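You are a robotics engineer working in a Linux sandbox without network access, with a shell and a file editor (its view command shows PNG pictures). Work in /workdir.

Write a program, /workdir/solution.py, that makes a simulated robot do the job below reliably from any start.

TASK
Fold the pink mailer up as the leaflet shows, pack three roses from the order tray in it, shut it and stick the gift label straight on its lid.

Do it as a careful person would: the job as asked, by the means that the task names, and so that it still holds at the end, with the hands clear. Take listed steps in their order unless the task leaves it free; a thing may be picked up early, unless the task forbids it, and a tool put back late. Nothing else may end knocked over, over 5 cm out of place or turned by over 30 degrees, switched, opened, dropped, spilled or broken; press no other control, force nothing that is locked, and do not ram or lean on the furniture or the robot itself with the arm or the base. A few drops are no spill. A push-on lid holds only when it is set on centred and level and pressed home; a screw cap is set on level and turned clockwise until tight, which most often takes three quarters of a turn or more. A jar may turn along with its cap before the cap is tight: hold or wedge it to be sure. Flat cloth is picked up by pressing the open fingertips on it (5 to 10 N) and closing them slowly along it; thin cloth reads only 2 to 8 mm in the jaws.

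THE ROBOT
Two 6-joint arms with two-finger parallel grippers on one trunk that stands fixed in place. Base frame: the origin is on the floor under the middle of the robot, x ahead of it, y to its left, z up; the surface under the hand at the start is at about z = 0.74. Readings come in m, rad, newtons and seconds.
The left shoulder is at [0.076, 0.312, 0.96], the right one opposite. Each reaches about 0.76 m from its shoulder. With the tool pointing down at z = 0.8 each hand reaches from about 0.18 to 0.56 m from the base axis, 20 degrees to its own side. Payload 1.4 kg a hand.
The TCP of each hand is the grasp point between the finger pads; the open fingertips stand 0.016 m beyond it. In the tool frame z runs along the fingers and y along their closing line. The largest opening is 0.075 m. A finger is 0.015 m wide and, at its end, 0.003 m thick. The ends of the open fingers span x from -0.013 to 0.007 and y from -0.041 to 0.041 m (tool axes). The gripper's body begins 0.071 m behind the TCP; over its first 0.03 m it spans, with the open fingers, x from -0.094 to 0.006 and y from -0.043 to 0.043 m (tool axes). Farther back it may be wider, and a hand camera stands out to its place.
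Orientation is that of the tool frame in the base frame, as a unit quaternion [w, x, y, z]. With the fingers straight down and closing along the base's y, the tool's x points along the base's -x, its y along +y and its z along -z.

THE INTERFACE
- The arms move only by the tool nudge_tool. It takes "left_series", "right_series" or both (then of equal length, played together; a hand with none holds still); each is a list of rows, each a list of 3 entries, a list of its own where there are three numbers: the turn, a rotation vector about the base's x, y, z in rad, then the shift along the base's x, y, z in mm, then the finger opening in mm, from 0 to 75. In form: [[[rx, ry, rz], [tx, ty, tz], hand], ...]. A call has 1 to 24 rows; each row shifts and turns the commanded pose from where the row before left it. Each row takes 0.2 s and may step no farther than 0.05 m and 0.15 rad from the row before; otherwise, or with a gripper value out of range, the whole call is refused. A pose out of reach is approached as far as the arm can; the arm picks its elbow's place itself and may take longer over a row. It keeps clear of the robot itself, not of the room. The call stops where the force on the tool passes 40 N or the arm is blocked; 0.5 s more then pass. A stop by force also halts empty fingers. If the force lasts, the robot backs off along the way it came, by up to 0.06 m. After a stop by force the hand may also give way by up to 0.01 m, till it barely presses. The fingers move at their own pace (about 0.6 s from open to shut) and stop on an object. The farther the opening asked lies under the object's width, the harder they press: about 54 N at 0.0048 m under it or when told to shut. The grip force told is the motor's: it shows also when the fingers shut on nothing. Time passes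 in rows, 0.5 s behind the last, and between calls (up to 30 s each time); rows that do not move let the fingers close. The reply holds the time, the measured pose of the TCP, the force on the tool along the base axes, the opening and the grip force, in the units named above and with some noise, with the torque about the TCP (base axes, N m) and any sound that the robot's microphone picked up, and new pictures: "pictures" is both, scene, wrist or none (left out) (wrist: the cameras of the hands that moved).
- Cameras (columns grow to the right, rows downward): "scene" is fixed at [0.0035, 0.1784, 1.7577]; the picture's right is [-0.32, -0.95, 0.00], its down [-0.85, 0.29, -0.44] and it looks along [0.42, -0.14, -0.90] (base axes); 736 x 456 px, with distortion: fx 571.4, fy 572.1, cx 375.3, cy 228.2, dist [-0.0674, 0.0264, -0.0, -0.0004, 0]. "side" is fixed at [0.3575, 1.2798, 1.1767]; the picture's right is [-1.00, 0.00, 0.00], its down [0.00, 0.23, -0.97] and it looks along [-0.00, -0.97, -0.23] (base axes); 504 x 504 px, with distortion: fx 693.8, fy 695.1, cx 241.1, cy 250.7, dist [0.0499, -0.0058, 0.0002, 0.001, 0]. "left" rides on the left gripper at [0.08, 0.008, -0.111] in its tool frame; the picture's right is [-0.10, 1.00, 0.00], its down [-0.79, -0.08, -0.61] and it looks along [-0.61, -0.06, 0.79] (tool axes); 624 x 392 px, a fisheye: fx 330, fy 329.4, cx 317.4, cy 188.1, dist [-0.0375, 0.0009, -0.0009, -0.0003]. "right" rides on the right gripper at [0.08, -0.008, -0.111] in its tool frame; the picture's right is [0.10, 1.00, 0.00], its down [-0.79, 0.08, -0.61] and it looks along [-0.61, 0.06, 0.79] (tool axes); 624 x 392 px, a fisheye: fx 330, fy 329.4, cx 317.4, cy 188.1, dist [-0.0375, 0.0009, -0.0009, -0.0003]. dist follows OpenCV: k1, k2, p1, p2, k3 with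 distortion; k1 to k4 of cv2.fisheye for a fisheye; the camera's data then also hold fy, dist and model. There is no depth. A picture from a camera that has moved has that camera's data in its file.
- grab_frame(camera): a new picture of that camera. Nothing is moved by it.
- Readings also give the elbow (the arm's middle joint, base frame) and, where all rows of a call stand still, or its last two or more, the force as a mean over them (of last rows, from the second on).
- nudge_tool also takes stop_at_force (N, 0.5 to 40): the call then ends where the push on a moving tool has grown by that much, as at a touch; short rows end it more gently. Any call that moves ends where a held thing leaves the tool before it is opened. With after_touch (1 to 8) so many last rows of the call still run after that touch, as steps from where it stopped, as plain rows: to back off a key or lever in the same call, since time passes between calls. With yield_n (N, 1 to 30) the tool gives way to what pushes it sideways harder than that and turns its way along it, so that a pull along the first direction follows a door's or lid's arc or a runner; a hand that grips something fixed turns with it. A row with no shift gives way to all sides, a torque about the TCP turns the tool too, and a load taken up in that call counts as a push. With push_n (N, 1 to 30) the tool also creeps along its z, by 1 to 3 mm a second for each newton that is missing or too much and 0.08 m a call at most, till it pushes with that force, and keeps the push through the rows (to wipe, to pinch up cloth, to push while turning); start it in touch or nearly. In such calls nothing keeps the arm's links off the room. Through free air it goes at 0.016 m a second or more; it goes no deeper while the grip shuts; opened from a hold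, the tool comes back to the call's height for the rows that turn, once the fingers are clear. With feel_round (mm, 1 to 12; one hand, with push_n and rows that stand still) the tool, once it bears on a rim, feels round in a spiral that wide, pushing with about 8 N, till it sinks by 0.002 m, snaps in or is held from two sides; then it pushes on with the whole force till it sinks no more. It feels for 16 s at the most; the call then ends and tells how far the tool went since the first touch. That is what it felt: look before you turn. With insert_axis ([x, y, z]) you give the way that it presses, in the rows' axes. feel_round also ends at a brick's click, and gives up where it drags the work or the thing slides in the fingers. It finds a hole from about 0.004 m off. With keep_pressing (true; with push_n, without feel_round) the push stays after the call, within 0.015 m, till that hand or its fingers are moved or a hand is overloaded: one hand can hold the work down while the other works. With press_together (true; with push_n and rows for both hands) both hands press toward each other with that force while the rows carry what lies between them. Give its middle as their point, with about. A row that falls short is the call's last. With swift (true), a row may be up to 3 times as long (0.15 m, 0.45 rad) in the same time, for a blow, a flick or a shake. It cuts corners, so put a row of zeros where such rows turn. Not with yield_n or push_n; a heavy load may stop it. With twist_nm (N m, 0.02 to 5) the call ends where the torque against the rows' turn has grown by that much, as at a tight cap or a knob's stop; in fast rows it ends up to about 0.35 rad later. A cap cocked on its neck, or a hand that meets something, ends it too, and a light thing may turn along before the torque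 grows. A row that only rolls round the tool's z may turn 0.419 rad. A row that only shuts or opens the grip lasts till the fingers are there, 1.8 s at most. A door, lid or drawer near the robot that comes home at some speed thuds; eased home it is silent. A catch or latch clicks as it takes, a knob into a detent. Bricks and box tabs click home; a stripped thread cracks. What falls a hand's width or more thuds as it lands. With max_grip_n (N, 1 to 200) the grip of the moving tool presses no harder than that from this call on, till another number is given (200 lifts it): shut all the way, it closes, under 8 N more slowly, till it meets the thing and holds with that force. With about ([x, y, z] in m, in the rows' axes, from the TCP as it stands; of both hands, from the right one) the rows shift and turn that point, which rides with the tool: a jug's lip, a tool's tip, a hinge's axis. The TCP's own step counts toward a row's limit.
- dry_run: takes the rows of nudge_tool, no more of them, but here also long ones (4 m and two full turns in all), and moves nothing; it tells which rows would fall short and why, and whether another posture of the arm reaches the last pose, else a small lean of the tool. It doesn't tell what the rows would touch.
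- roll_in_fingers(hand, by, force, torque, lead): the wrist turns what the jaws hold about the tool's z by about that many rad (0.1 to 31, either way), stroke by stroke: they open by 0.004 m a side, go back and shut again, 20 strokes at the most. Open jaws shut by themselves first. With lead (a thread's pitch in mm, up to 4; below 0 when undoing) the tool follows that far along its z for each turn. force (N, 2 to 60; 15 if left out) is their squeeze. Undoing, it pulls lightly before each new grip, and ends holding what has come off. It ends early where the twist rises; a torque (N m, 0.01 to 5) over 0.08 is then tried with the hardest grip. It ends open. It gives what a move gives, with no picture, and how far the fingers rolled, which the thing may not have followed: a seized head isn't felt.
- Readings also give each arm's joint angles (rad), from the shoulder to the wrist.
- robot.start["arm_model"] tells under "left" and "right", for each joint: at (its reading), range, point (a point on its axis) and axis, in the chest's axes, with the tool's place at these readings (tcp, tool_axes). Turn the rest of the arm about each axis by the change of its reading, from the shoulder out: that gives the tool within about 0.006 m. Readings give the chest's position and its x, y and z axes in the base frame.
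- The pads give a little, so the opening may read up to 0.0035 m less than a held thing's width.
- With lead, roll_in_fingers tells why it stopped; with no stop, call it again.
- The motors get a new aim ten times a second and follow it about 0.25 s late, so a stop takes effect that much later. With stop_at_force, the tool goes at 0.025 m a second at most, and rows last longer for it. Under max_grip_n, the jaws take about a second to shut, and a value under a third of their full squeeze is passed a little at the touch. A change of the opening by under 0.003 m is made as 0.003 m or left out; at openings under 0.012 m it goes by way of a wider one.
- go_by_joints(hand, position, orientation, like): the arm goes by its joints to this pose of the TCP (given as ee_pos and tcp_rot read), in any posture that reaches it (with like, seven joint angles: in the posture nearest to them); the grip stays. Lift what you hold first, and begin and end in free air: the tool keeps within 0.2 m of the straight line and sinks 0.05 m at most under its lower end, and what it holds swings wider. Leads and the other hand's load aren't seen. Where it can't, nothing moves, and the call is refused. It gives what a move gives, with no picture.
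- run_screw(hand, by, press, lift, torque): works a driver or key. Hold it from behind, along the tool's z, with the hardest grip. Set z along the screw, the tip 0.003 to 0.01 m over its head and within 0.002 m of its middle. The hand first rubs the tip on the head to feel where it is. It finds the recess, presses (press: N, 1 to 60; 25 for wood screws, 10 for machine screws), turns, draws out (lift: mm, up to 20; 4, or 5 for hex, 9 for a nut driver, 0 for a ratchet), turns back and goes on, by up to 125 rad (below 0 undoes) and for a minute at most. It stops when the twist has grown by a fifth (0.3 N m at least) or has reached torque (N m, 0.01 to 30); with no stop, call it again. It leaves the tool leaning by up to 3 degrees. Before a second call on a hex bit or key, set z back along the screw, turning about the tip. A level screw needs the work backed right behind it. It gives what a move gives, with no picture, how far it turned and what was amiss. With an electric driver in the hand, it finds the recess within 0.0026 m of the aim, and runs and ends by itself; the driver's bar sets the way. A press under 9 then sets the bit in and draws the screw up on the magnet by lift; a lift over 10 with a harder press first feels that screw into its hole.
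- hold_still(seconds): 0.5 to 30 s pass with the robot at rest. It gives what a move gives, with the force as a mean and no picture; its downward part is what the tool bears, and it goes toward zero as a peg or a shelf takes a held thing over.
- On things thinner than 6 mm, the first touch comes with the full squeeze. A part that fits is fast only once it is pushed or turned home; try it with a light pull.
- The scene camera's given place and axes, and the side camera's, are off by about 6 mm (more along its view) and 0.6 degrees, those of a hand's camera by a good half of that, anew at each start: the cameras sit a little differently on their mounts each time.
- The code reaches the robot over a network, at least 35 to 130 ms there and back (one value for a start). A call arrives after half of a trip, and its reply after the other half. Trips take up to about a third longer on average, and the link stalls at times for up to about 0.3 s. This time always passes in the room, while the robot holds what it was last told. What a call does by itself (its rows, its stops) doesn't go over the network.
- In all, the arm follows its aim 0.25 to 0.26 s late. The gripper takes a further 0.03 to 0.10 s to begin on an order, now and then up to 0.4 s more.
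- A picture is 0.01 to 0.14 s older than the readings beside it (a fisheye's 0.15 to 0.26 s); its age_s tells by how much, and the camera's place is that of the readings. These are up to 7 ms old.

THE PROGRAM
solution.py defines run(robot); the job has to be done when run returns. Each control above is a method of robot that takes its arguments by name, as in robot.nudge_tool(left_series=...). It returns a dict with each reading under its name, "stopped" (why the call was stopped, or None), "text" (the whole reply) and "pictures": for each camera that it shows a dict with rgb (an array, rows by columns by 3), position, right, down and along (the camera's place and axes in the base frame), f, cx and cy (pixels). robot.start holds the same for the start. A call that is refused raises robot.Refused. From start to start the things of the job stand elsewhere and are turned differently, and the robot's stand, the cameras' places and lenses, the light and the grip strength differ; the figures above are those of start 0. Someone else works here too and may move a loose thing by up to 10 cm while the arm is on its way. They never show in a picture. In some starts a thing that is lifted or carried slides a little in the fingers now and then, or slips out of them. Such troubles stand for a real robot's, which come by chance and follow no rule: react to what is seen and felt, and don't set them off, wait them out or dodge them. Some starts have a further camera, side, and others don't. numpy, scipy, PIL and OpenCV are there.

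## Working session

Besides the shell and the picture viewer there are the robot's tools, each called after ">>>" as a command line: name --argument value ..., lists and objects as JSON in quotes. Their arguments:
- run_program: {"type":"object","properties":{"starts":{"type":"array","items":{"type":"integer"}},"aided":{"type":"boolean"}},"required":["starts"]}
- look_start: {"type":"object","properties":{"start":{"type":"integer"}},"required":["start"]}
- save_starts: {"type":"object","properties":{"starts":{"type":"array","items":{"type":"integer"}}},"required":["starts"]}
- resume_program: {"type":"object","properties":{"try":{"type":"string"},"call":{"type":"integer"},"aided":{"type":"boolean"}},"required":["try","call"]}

Start 0 reads:
t: 0.0
left_ee_pos: [0.2489, 0.4804, 0.9791]
left_tcp_rot: [-0.003, -0.003, 1.0, 0.003]
left_contact_force: [-0.3, 0.8, 0.4]
left_torque: [-0.01, 0.02, 0.0]
left_finger_gap: 0.075
left_grip_force: 0.1
left_joint angles: [-0.654, 0.086, 0.0, 1.742, 1.316, 1.578, -0.649]
left_elbow: [0.0941, 0.3261, 1.223]
right_ee_pos: [0.2584, -0.0816, 1.0073]
right_tcp_rot: [-0.003, -0.005, 1.0, 0.004]
right_contact_force: [-0.3, 0.0, 0.0]
right_torque: [-0.04, 0.03, 0.03]
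right_finger_gap: 0.075
right_grip_force: 0.1
right_joint angles: [0.73, 0.211, 0.0, 1.484, 1.445, 1.562, 0.719]
right_elbow: [0.1161, -0.2499, 1.2179]
chest position: [-0.0, -0.0001, 0.9599]
chest axes: [[1.0, 0.0004, 0.0], [-0.0004, 1.0, 0.0], [0.0, 0.0, 1.0]]
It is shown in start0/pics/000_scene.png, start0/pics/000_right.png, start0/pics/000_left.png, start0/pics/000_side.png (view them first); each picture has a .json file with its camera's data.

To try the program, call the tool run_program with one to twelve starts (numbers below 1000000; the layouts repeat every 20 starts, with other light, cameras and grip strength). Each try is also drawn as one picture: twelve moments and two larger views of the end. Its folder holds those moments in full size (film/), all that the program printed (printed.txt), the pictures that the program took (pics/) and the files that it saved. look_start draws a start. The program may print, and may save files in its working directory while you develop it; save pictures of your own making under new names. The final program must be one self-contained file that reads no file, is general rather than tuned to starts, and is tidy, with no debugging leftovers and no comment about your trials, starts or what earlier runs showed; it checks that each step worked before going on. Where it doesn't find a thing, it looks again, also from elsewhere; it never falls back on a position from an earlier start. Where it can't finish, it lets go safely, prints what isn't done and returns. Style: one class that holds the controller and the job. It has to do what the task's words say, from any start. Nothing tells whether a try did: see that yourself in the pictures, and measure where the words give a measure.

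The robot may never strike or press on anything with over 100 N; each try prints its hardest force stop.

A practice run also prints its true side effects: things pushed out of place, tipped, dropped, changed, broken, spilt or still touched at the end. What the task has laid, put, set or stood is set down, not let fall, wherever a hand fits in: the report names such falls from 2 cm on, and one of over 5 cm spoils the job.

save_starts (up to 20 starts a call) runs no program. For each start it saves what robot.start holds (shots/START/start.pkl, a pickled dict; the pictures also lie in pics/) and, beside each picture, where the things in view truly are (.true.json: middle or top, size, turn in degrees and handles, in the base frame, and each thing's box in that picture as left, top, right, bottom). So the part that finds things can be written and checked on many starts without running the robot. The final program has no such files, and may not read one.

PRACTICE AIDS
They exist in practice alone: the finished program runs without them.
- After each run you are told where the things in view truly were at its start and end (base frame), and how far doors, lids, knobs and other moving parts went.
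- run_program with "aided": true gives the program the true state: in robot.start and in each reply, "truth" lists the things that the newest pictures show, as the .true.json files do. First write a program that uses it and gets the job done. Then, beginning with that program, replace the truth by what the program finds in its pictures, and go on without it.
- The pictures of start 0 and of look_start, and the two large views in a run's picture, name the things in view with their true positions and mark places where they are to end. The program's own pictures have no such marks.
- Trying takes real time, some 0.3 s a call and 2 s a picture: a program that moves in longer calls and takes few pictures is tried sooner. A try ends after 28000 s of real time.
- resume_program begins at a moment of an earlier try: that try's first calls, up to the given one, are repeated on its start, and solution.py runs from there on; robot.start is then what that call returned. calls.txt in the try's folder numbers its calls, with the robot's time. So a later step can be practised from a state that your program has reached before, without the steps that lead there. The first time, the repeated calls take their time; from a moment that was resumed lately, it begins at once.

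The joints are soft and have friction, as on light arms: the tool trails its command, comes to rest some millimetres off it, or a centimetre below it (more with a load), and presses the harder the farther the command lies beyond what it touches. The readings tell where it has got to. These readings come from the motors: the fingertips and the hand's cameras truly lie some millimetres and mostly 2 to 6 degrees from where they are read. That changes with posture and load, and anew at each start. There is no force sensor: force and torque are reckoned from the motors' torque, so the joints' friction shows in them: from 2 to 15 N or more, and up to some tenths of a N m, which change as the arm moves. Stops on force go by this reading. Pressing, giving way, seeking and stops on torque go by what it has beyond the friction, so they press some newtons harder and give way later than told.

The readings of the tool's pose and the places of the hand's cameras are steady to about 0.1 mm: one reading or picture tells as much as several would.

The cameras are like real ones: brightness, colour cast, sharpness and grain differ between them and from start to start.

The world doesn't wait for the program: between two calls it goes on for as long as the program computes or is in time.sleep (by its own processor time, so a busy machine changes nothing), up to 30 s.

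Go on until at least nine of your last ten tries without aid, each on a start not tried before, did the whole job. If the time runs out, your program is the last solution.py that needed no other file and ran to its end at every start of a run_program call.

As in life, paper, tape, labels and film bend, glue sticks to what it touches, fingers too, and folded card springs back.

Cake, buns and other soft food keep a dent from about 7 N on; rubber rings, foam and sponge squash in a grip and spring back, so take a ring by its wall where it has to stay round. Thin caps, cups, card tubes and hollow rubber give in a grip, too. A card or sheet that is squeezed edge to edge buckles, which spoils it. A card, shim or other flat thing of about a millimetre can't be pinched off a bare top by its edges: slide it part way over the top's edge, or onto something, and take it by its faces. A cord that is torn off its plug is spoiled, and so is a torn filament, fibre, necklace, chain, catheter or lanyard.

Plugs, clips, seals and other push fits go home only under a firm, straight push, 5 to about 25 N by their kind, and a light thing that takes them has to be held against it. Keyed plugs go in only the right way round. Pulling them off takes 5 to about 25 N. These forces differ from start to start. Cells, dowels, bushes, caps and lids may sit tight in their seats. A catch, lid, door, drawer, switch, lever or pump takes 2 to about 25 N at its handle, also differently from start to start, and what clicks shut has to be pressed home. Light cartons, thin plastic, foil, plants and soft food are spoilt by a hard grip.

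```bash
cd /workdir; ls -laR . | head -60; cat start0/pics/*.json | head -100; nproc; free -g; python3 -V
```

```text
.:
total 16
drwxr-xr-x  4 agent agent 4096 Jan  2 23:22 .
drwxr-xr-x 22 root  root  4096 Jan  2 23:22 ..
drwxr-xr-x  2 agent agent 4096 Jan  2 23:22 pics
drwxr-xr-x  3 agent agent 4096 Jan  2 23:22 start0

./pics:
total 8
drwxr-xr-x 2 agent agent 4096 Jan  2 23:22 .
drwxr-xr-x 4 agent agent 4096 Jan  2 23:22 ..

./start0:
total 12
drwxr-xr-x 3 agent agent 4096 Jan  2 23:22 .
drwxr-xr-x 4 agent agent 4096 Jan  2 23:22 ..
drwxr-xr-x 2 agent agent 4096 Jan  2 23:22 pics

./start0/pics:
total 1632
drwxr-xr-x 2 agent agent   4096 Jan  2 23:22 .
drwxr-xr-x 3 agent agent   4096 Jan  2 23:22 ..
-rw-r--r-- 1 agent agent    275 Jan  1  1970 000_left.json
-rw-r--r-- 1 agent agent 341853 Jan  1  1970 000_left.png
-rw-r--r-- 1 agent agent    276 Jan  1  1970 000_right.json
-rw-r--r-- 1 agent agent 352255 Jan  1  1970 000_right.png
-rw-r--r-- 1 agent agent    276 Jan  1  1970 000_scene.json
-rw-r--r-- 1 agent agent 549312 Jan  1  1970 000_scene.png
-rw-r--r-- 1 agent agent    272 Jan  1  1970 000_side.json
-rw-r--r-- 1 agent agent 395820 Jan  1  1970 000_side.png
{"position": [0.1692, 0.487, 1.0903], "right": [0.0928, 0.9957, 0.006], "down": [0.7904, -0.0773, 0.6076], "along": [0.6054, -0.0516, -0.7942], "f": 330.0, "cx": 317.4, "cy": 188.1, "fy": 329.4, "dist": [-0.0375, 0.0009, -0.0009, -0.0003], "model": "fisheye", "age_s": 0.217}{"position": [0.178, -0.0904, 1.1176], "right": [-0.1059, 0.9943, 0.0099], "down": [0.7891, 0.0779, 0.6092], "along": [0.6051, 0.0723, -0.7929], "f": 330.0, "cx": 317.4, "cy": 188.1, "fy": 329.4, "dist": [-0.0375, 0.0009, -0.0009, -0.0003], "model": "fisheye", "age_s": 0.223}{"position": [0.0035, 0.1784, 1.7577], "right": [-0.3198, -0.9475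, 0.0], "down": [-0.8496, 0.2867, -0.4427], "along": [0.4194, -0.1416, -0.8967], "f": 571.4, "cx": 375.3, "cy": 228.2, "fy": 572.1, "dist": [-0.0674, 0.0264, -0.0, -0.0004, 0], "model": "radial", "age_s": 0.058}{"position": [0.3575, 1.2798, 1.1767], "right": [-1.0, 0.0027, 0.0], "down": [0.0006, 0.2271, -0.9739], "along": [-0.0027, -0.9739, -0.2271], "f": 693.8, "cx": 241.1, "cy": 250.7, "fy": 695.1, "dist": [0.0499, -0.0058, 0.0002, 0.001, 0], "model": "radial", "age_s": 0.104}2
               total        used        free      shared  buff/cache   available
Mem:               3           0           3           0           0           3
Swap:              0           0           0
Python 3.13.15
```

View /workdir/start0/pics/000_scene.png

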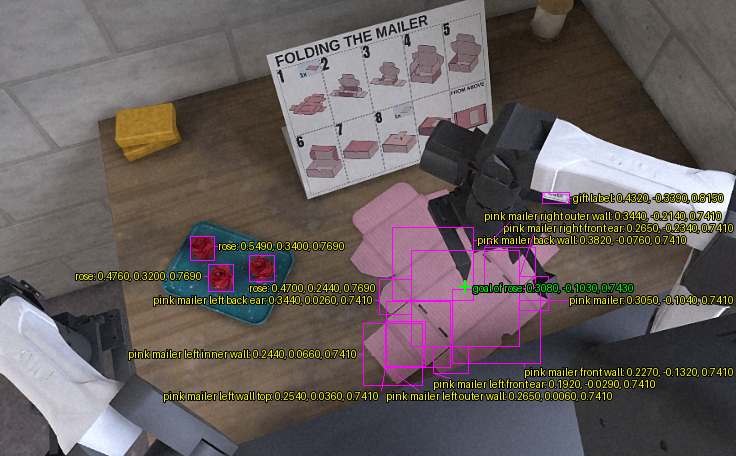

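View /workdir/start0/pics/000_right.png

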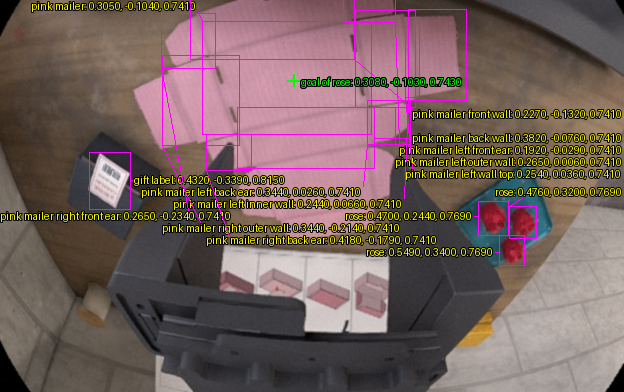

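View /workdir/start0/pics/000_left.png

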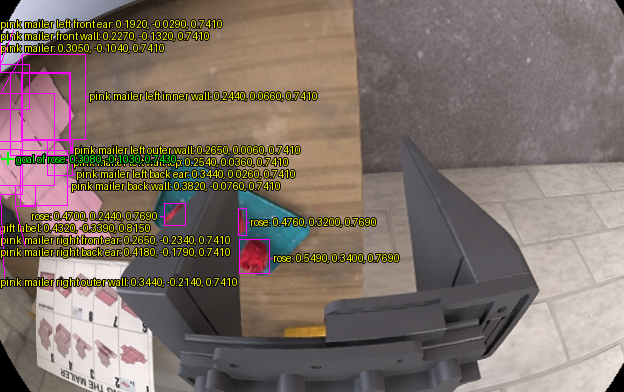

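View /workdir/start0/pics/000_side.png

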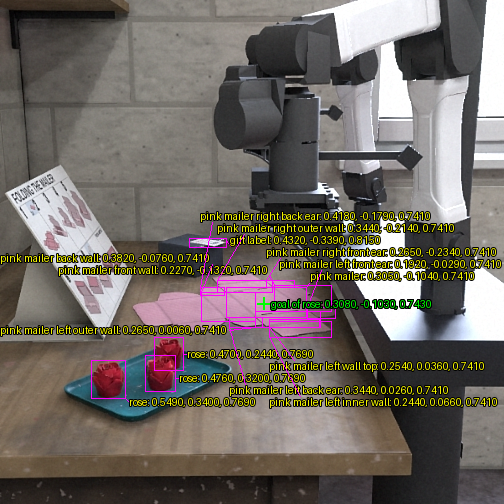

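>>> save_starts --starts '[0,1,2,3,4,5,6,7,8,9,10,11,12,13,14,15,16,17,18,19]'

```text
shots/0: start.pkl, pics/000_scene.true.json, pics/000_right.true.json, pics/000_left.true.json, pics/000_side.true.json
shots/1: start.pkl, pics/000_scene.true.json, pics/000_right.true.json, pics/000_left.true.json, pics/000_side.true.json
shots/2: start.pkl, pics/000_scene.true.json, pics/000_right.true.json, pics/000_left.true.json, pics/000_side.true.json
shots/3: start.pkl, pics/000_scene.true.json, pics/000_right.true.json, pics/000_left.true.json, pics/000_side.true.json
shots/4: start.pkl, pics/000_scene.true.json, pics/000_right.true.json, pics/000_left.true.json, pics/000_side.true.json
shots/5: start.pkl, pics/000_scene.true.json, pics/000_right.true.json, pics/000_left.true.json, pics/000_side.true.json
shots/6: start.pkl, pics/000_scene.true.json, pics/000_right.true.json, pics/000_left.true.json, pics/000_side.true.json
shots/7: start.pkl, pics/000_scene.true.json, pics/000_right.true.json, pics/000_left.true.json, pics/000_side.true.json
shots/8: start.pkl, pics/000_scene.true.json, pics/000_right.true.json, pics/000_left.true.json, pics/000_side.true.json
shots/9: start.pkl, pics/000_scene.true.json, pics/000_right.true.json, pics/000_left.true.json, pics/000_side.true.json
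shots/10: start.pkl, pics/000_scene.true.json, pics/000_right.true.json, pics/000_left.true.json, pics/000_side.true.json
shots/11: start.pkl, pics/000_scene.true.json, pics/000_right.true.json, pics/000_left.true.json, pics/000_side.true.json
shots/12: start.pkl, pics/000_scene.true.json, pics/000_right.true.json, pics/000_left.true.json, pics/000_side.true.json
shots/13: start.pkl, pics/000_scene.true.json, pics/000_right.true.json, pics/000_left.true.json, pics/000_side.true.json
shots/14: start.pkl, pics/000_scene.true.json, pics/000_right.true.json, pics/000_left.true.json, pics/000_side.true.json
shots/15: start.pkl, pics/000_scene.true.json, pics/000_right.true.json, pics/000_left.true.json, pics/000_side.true.json
shots/16: start.pkl, pics/000_scene.true.json, pics/000_right.true.json, pics/000_left.true.json, pics/000_side.true.json
shots/17: start.pkl, pics/000_scene.true.json, pics/000_right.true.json, pics/000_left.true.json, pics/000_side.true.json
shots/18: start.pkl, pics/000_scene.true.json, pics/000_right.true.json, pics/000_left.true.json, pics/000_side.true.json
shots/19: start.pkl, pics/000_scene.true.json, pics/000_right.true.json, pics/000_left.true.json, pics/000_side.true.json
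```

```bash
cd /workdir; ls shots/0 shots/0/pics; cat shots/0/pics/000_scene.true.json; echo; python3 -c "
import pickle
s=pickle.load(open('shots/0/start.pkl','rb'))
for k,v in s.items():
    if k=='pictures':
        for c,p in v.items():
            print(c,{a:(b if a!='rgb' else b.shape) for a,b in p.items()})
    else: print(k,v)
"; pip list 2>/dev/null
```

```text
shots/0:
pics
start.pkl

shots/0/pics:
000_left.json
000_left.png
000_left.true.json
000_right.json
000_right.png
000_right.true.json
000_scene.json
000_scene.png
000_scene.true.json
000_side.json
000_side.png
000_side.true.json
{"time_s": 0.0, "things": [{"name": "pink mailer", "centre": [0.305, -0.104, 0.741], "size": [0.176, 0.108, 0.003], "yaw": -70.0, "tilt": 0, "foot_top_z": [0.74, 0.743], "box": [411, 250, 519, 346]}, {"name": "rose", "centre": [0.549, 0.34, 0.769], "size": [0.045, 0.045, 0.05], "yaw": -79.0, "tilt": 0, "foot_top_z": [0.744, 0.794], "box": [190, 236, 214, 260]}, {"name": "pink mailer inside", "top": [0.308, -0.103, 0.743], "size": [0.132, 0.081], "yaw": -70.0}, {"name": "rose", "centre": [0.47, 0.244, 0.769], "size": [0.045, 0.045, 0.05], "yaw": 141.0, "tilt": 0, "foot_top_z": [0.744, 0.794], "box": [249, 255, 274, 281]}, {"name": "rose", "centre": [0.476, 0.32, 0.769], "size": [0.045, 0.045, 0.05], "yaw": -149.0, "tilt": 0, "foot_top_z": [0.744, 0.794], "box": [208, 264, 233, 291]}, {"name": "gift label", "centre": [0.432, -0.339, 0.815], "size": [0.05, 0.075, 0.0], "yaw": -123.0, "tilt": 0, "foot_top_z": [0.815, 0.816], "box": [542, 192, 569, 203]}, {"name": "pink mailer front wall", "centre": [0.227, -0.132, 0.741], "moves": "turns", "axis": [-0.34, 0.94, 0.0], "pivot": [0.254, -0.122, 0.741], "now": -0.0, "shut_open": [90.0, 0.0], "box": [452, 289, 540, 363]}, {"name": "pink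 mailer left front ear", "centre": [0.192, -0.029, 0.741], "handles": [[0.189, -0.011, 0.741]], "moves": "turns", "axis": [0.94, 0.34, 0.0], "pivot": [0.198, -0.052, 0.741], "now": -0.0, "shut_open": [90.0, 0.0], "box": [433, 346, 468, 373]}, {"name": "pink mailer left outer wall", "centre": [0.265, 0.006, 0.741], "moves": "turns", "axis": [0.94, 0.34, 0.0], "pivot": [0.275, -0.021, 0.741], "now": 0.0, "shut_open": [90.0, 0.0], "box": [386, 301, 450, 367]}, {"name": "pink mailer left wall top", "centre": [0.254, 0.036, 0.741], "moves": "turns", "axis": [0.94, 0.34, 0.0], "pivot": [0.256, 0.033, 0.741], "now": -0.0, "shut_open": [90.0, 0.0], "box": [385, 321, 425, 366]}, {"name": "pink mailer back wall", "centre": [0.382, -0.076, 0.741], "moves": "turns", "axis": [0.34, -0.94, 0.0], "pivot": [0.355, -0.086, 0.741], "now": -0.0, "shut_open": [90.0, 0.0], "box": [392, 227, 473, 300]}, {"name": "pink mailer left back ear", "centre": [0.344, 0.026, 0.741], "handles": [[0.334, 0.042, 0.741]], "moves": "turns", "axis": [0.94, 0.34, 0.0], "pivot": [0.354, 0.004, 0.741], "now": 0.0, "shut_open": [90.0, 0.0], "box": [379, 279, 411, 314]}, {"name": "pink mailer left inner wall", "centre": [0.244, 0.066, 0.741], "handles": [[0.237, 0.085, 0.741]], "moves": "turns", "axis": [0.94, 0.34, 0.0], "pivot": [0.253, 0.039, 0.741], "now": -0.0, "shut_open": [90.0, 0.0], "box": [363, 323, 422, 385]}, {"name": "pink mailer right front ear", "centre": [0.265, -0.234, 0.741], "handles": [[0.275, -0.249, 0.741]], "moves": "turns", "axis": [-0.94, -0.34, 0.0], "pivot": [0.255, -0.212, 0.741], "now": -0.0, "shut_open": [90.0, 0.0], "box": [519, 276, 548, 310]}, {"name": "pink mailer right outer wall", "centre": [0.344, -0.214, 0.741], "moves": "turns", "axis": [-0.94, -0.34, 0.0], "pivot": [0.334,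 -0.187, 0.741], "now": 0.0, "shut_open": [90.0, 0.0], "box": [484, 247, 535, 287]}, {"name": "pink mailer right back ear", "centre": [0.418, -0.179, 0.741], "handles": [[0.42, -0.197, 0.741]], "moves": "turns", "axis": [-0.94, -0.34, 0.0], "pivot": [0.412, -0.156, 0.741], "now": 0.0, "shut_open": [90.0, 0.0]}]}
stopped None
text t: 0.0
left_ee_pos: [0.2489, 0.4804, 0.9791]
left_tcp_rot: [-0.003, -0.003, 1.0, 0.003]
left_contact_force: [-0.3, 0.8, 0.4]
left_torque: [-0.01, 0.02, 0.0]
left_finger_gap: 0.075
left_grip_force: 0.1
left_joint angles: [-0.654, 0.086, 0.0, 1.742, 1.316, 1.578, -0.649]
left_elbow: [0.0941, 0.3261, 1.223]
right_ee_pos: [0.2584, -0.0816, 1.0073]
right_tcp_rot: [-0.003, -0.005, 1.0, 0.004]
right_contact_force: [-0.3, 0.0, 0.0]
right_torque: [-0.04, 0.03, 0.03]
right_finger_gap: 0.075
right_grip_force: 0.1
right_joint angles: [0.73, 0.211, 0.0, 1.484, 1.445, 1.562, 0.719]
right_elbow: [0.1161, -0.2499, 1.2179]
chest position: [-0.0, -0.0001, 0.9599]
chest axes: [[1.0, 0.0004, 0.0], [-0.0004, 1.0, 0.0], [0.0, 0.0, 1.0]]
t 0.0
left_ee_pos [0.2489, 0.4804, 0.9791]
left_tcp_rot [-0.003, -0.003, 1.0, 0.003]
left_contact_force [-0.3, 0.8, 0.4]
left_torque [-0.01, 0.02, 0.0]
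left_finger_gap 0.075
left_grip_force 0.1
left_joint angles [-0.654, 0.086, 0.0, 1.742, 1.316, 1.578, -0.649]
left_elbow [0.0941, 0.3261, 1.223]
right_ee_pos [0.2584, -0.0816, 1.0073]
right_tcp_rot [-0.003, -0.005, 1.0, 0.004]
right_contact_force [-0.3, 0.0, 0.0]
right_torque [-0.04, 0.03, 0.03]
right_finger_gap 0.075
right_grip_force 0.1
right_joint angles [0.73, 0.211, 0.0, 1.484, 1.445, 1.562, 0.719]
right_elbow [0.1161, -0.2499, 1.2179]
chest position [-0.0, -0.0001, 0.9599]
chest axes [[1.0, 0.0004, 0.0], [-0.0004, 1.0, 0.0], [0.0, 0.0, 1.0]]
scene {'position': array([0.0035, 0.1784, 1.7577]), 'right': array([-0.3198, -0.9475,  0.    ]), 'down': array([-0.8496,  0.2867, -0.4427]), 'along': array([ 0.4194, -0.1416, -0.8967]), 'f': 571.4, 'cx': 375.3, 'cy': 228.2, 'fy': 572.1, 'dist': array([-0.0674,  0.0264, -0.    , -0.0004,  0.    ]), 'model': 'radial', 'age_s': 0.058, 'rgb': (456, 736, 3)}
right {'position': array([ 0.178 , -0.0904,  1.1176]), 'right': array([-0.1059,  0.9943,  0.0099]), 'down': array([0.7891, 0.0779, 0.6092]), 'along': array([ 0.6051,  0.0723, -0.7929]), 'f': 330.0, 'cx': 317.4, 'cy': 188.1, 'fy': 329.4, 'dist': array([-0.0375,  0.0009, -0.0009, -0.0003]), 'model': 'fisheye', 'age_s': 0.223, 'rgb': (392, 624, 3)}
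left {'position': array([0.1692, 0.487 , 1.0903]), 'right': array([0.0928, 0.9957, 0.006 ]), 'down': array([ 0.7904, -0.0773,  0.6076]), 'along': array([ 0.6054, -0.0516, -0.7942]), 'f': 330.0, 'cx': 317.4, 'cy': 188.1, 'fy': 329.4, 'dist': array([-0.0375,  0.0009, -0.0009, -0.0003]), 'model': 'fisheye', 'age_s': 0.217, 'rgb': (392, 624, 3)}
side {'position': array([0.3575, 1.2798, 1.1767]), 'right': array([-1.    ,  0.0027,  0.    ]), 'down': array([ 6.000e-04,  2.271e-01, -9.739e-01]), 'along': array([-0.0027, -0.9739, -0.2271]), 'f': 693.8, 'cx': 241.1, 'cy': 250.7, 'fy': 695.1, 'dist': array([ 0.0499, -0.0058,  0.0002,  0.001 ,  0.    ]), 'model': 'radial', 'age_s': 0.104, 'rgb': (504, 504, 3)}
arm_model {'left': {'at': [-0.65432, 0.08552, 0.0, 1.74131, 1.31528, 1.57865, -0.64909], 'range': [[-2.58309, 3.01942], [-1.53589, 2.05949], [0.0, 0.0], [0.03491, 3.05433], [-1.53589, 1.53589], [0.03491, 3.10669], [-2.05949, 2.05949]], 'point': [[0.06, 0.3, -0.0409], [0.0759, 0.3122, 0.0], [0.0759, 0.3122, 0.0], [0.0938, 0.3259, 0.263], [0.2939, 0.4794, 0.259], [0.3252, 0.5034, 0.185], [0.2936, 0.4796, 0.1497]], 'axis': [[0.0, 0.0, -1.0], [-0.6086, 0.7935, 0.0], [0.0, 0.0, 0.0], [-0.6086, 0.7935, 0.0], [-0.6086, 0.7935, 0.0], [0.7935, 0.6086, -0.0006], [0.0053, -0.0058, 1.0]], 'slides': [False, False, False, False, False, False, False], 'tcp': [0.249, 0.4801, 0.019], 'tool_axes': [[-1.0, -0.0053, 0.0052], [-0.0052, 1.0, 0.0059], [-0.0053, 0.0058, -1.0]]}, 'right': {'at': [0.72902, 0.21101, 0.0, 1.4837, 1.44461, 1.5612, 0.71977], 'range': [[-2.58309, 3.01942], [-1.53589, 2.05949], [0.0, 0.0], [0.03491, 3.05433], [-1.53589, 1.53589], [0.03491, 3.10669], [-2.05949, 2.05949]], 'point': [[0.06, -0.3, -0.0409], [0.0749, -0.2867, 0.0], [0.0749, -0.2867, 0.0], [0.1161, -0.2498, 0.2581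], [0.303, -0.083, 0.2874], [0.3326, -0.0566, 0.2135], [0.303, -0.0826, 0.1781]], 'axis': [[0.0, 0.0, 1.0], [-0.6661, 0.7459, 0.0], [0.0, 0.0, 0.0], [-0.6661, 0.7459, 0.0], [-0.6661, 0.7459, 0.0], [-0.7459, -0.6661, -0.0023], [-0.0047, 0.0086, -1.0]], 'slides': [False, False, False, False, False, False, False], 'tcp': [0.2584, -0.0818, 0.0473], 'tool_axes': [[-0.9999, -0.0092, 0.0046], [-0.0092, 0.9999, 0.0087], [-0.0047, 0.0086, -1.0]]}}
```

```bash
cd /workdir; mkdir -p tmp; python3 -c "
import pickle, numpy as np, cv2
ims=[]
for i in range(20):
    s=pickle.load(open(f'shots/{i}/start.pkl','rb'))
    im=s['pictures']['scene']['rgb'][:,:,::-1].copy()
    cv2.putText(im,str(i),(10,30),0,1,(0,255,0),2)
    ims.append(im)
for k in range(0,20,6):
    g=ims[k:k+6]
    while len(g)<6: g.append(g[0]*0)
    cv2.imwrite(f'tmp/sc{k}.png',np.vstack([np.hstack(g[j:j+2]) for j in (0,2,4)]))
"
```

```text
(no output)
```

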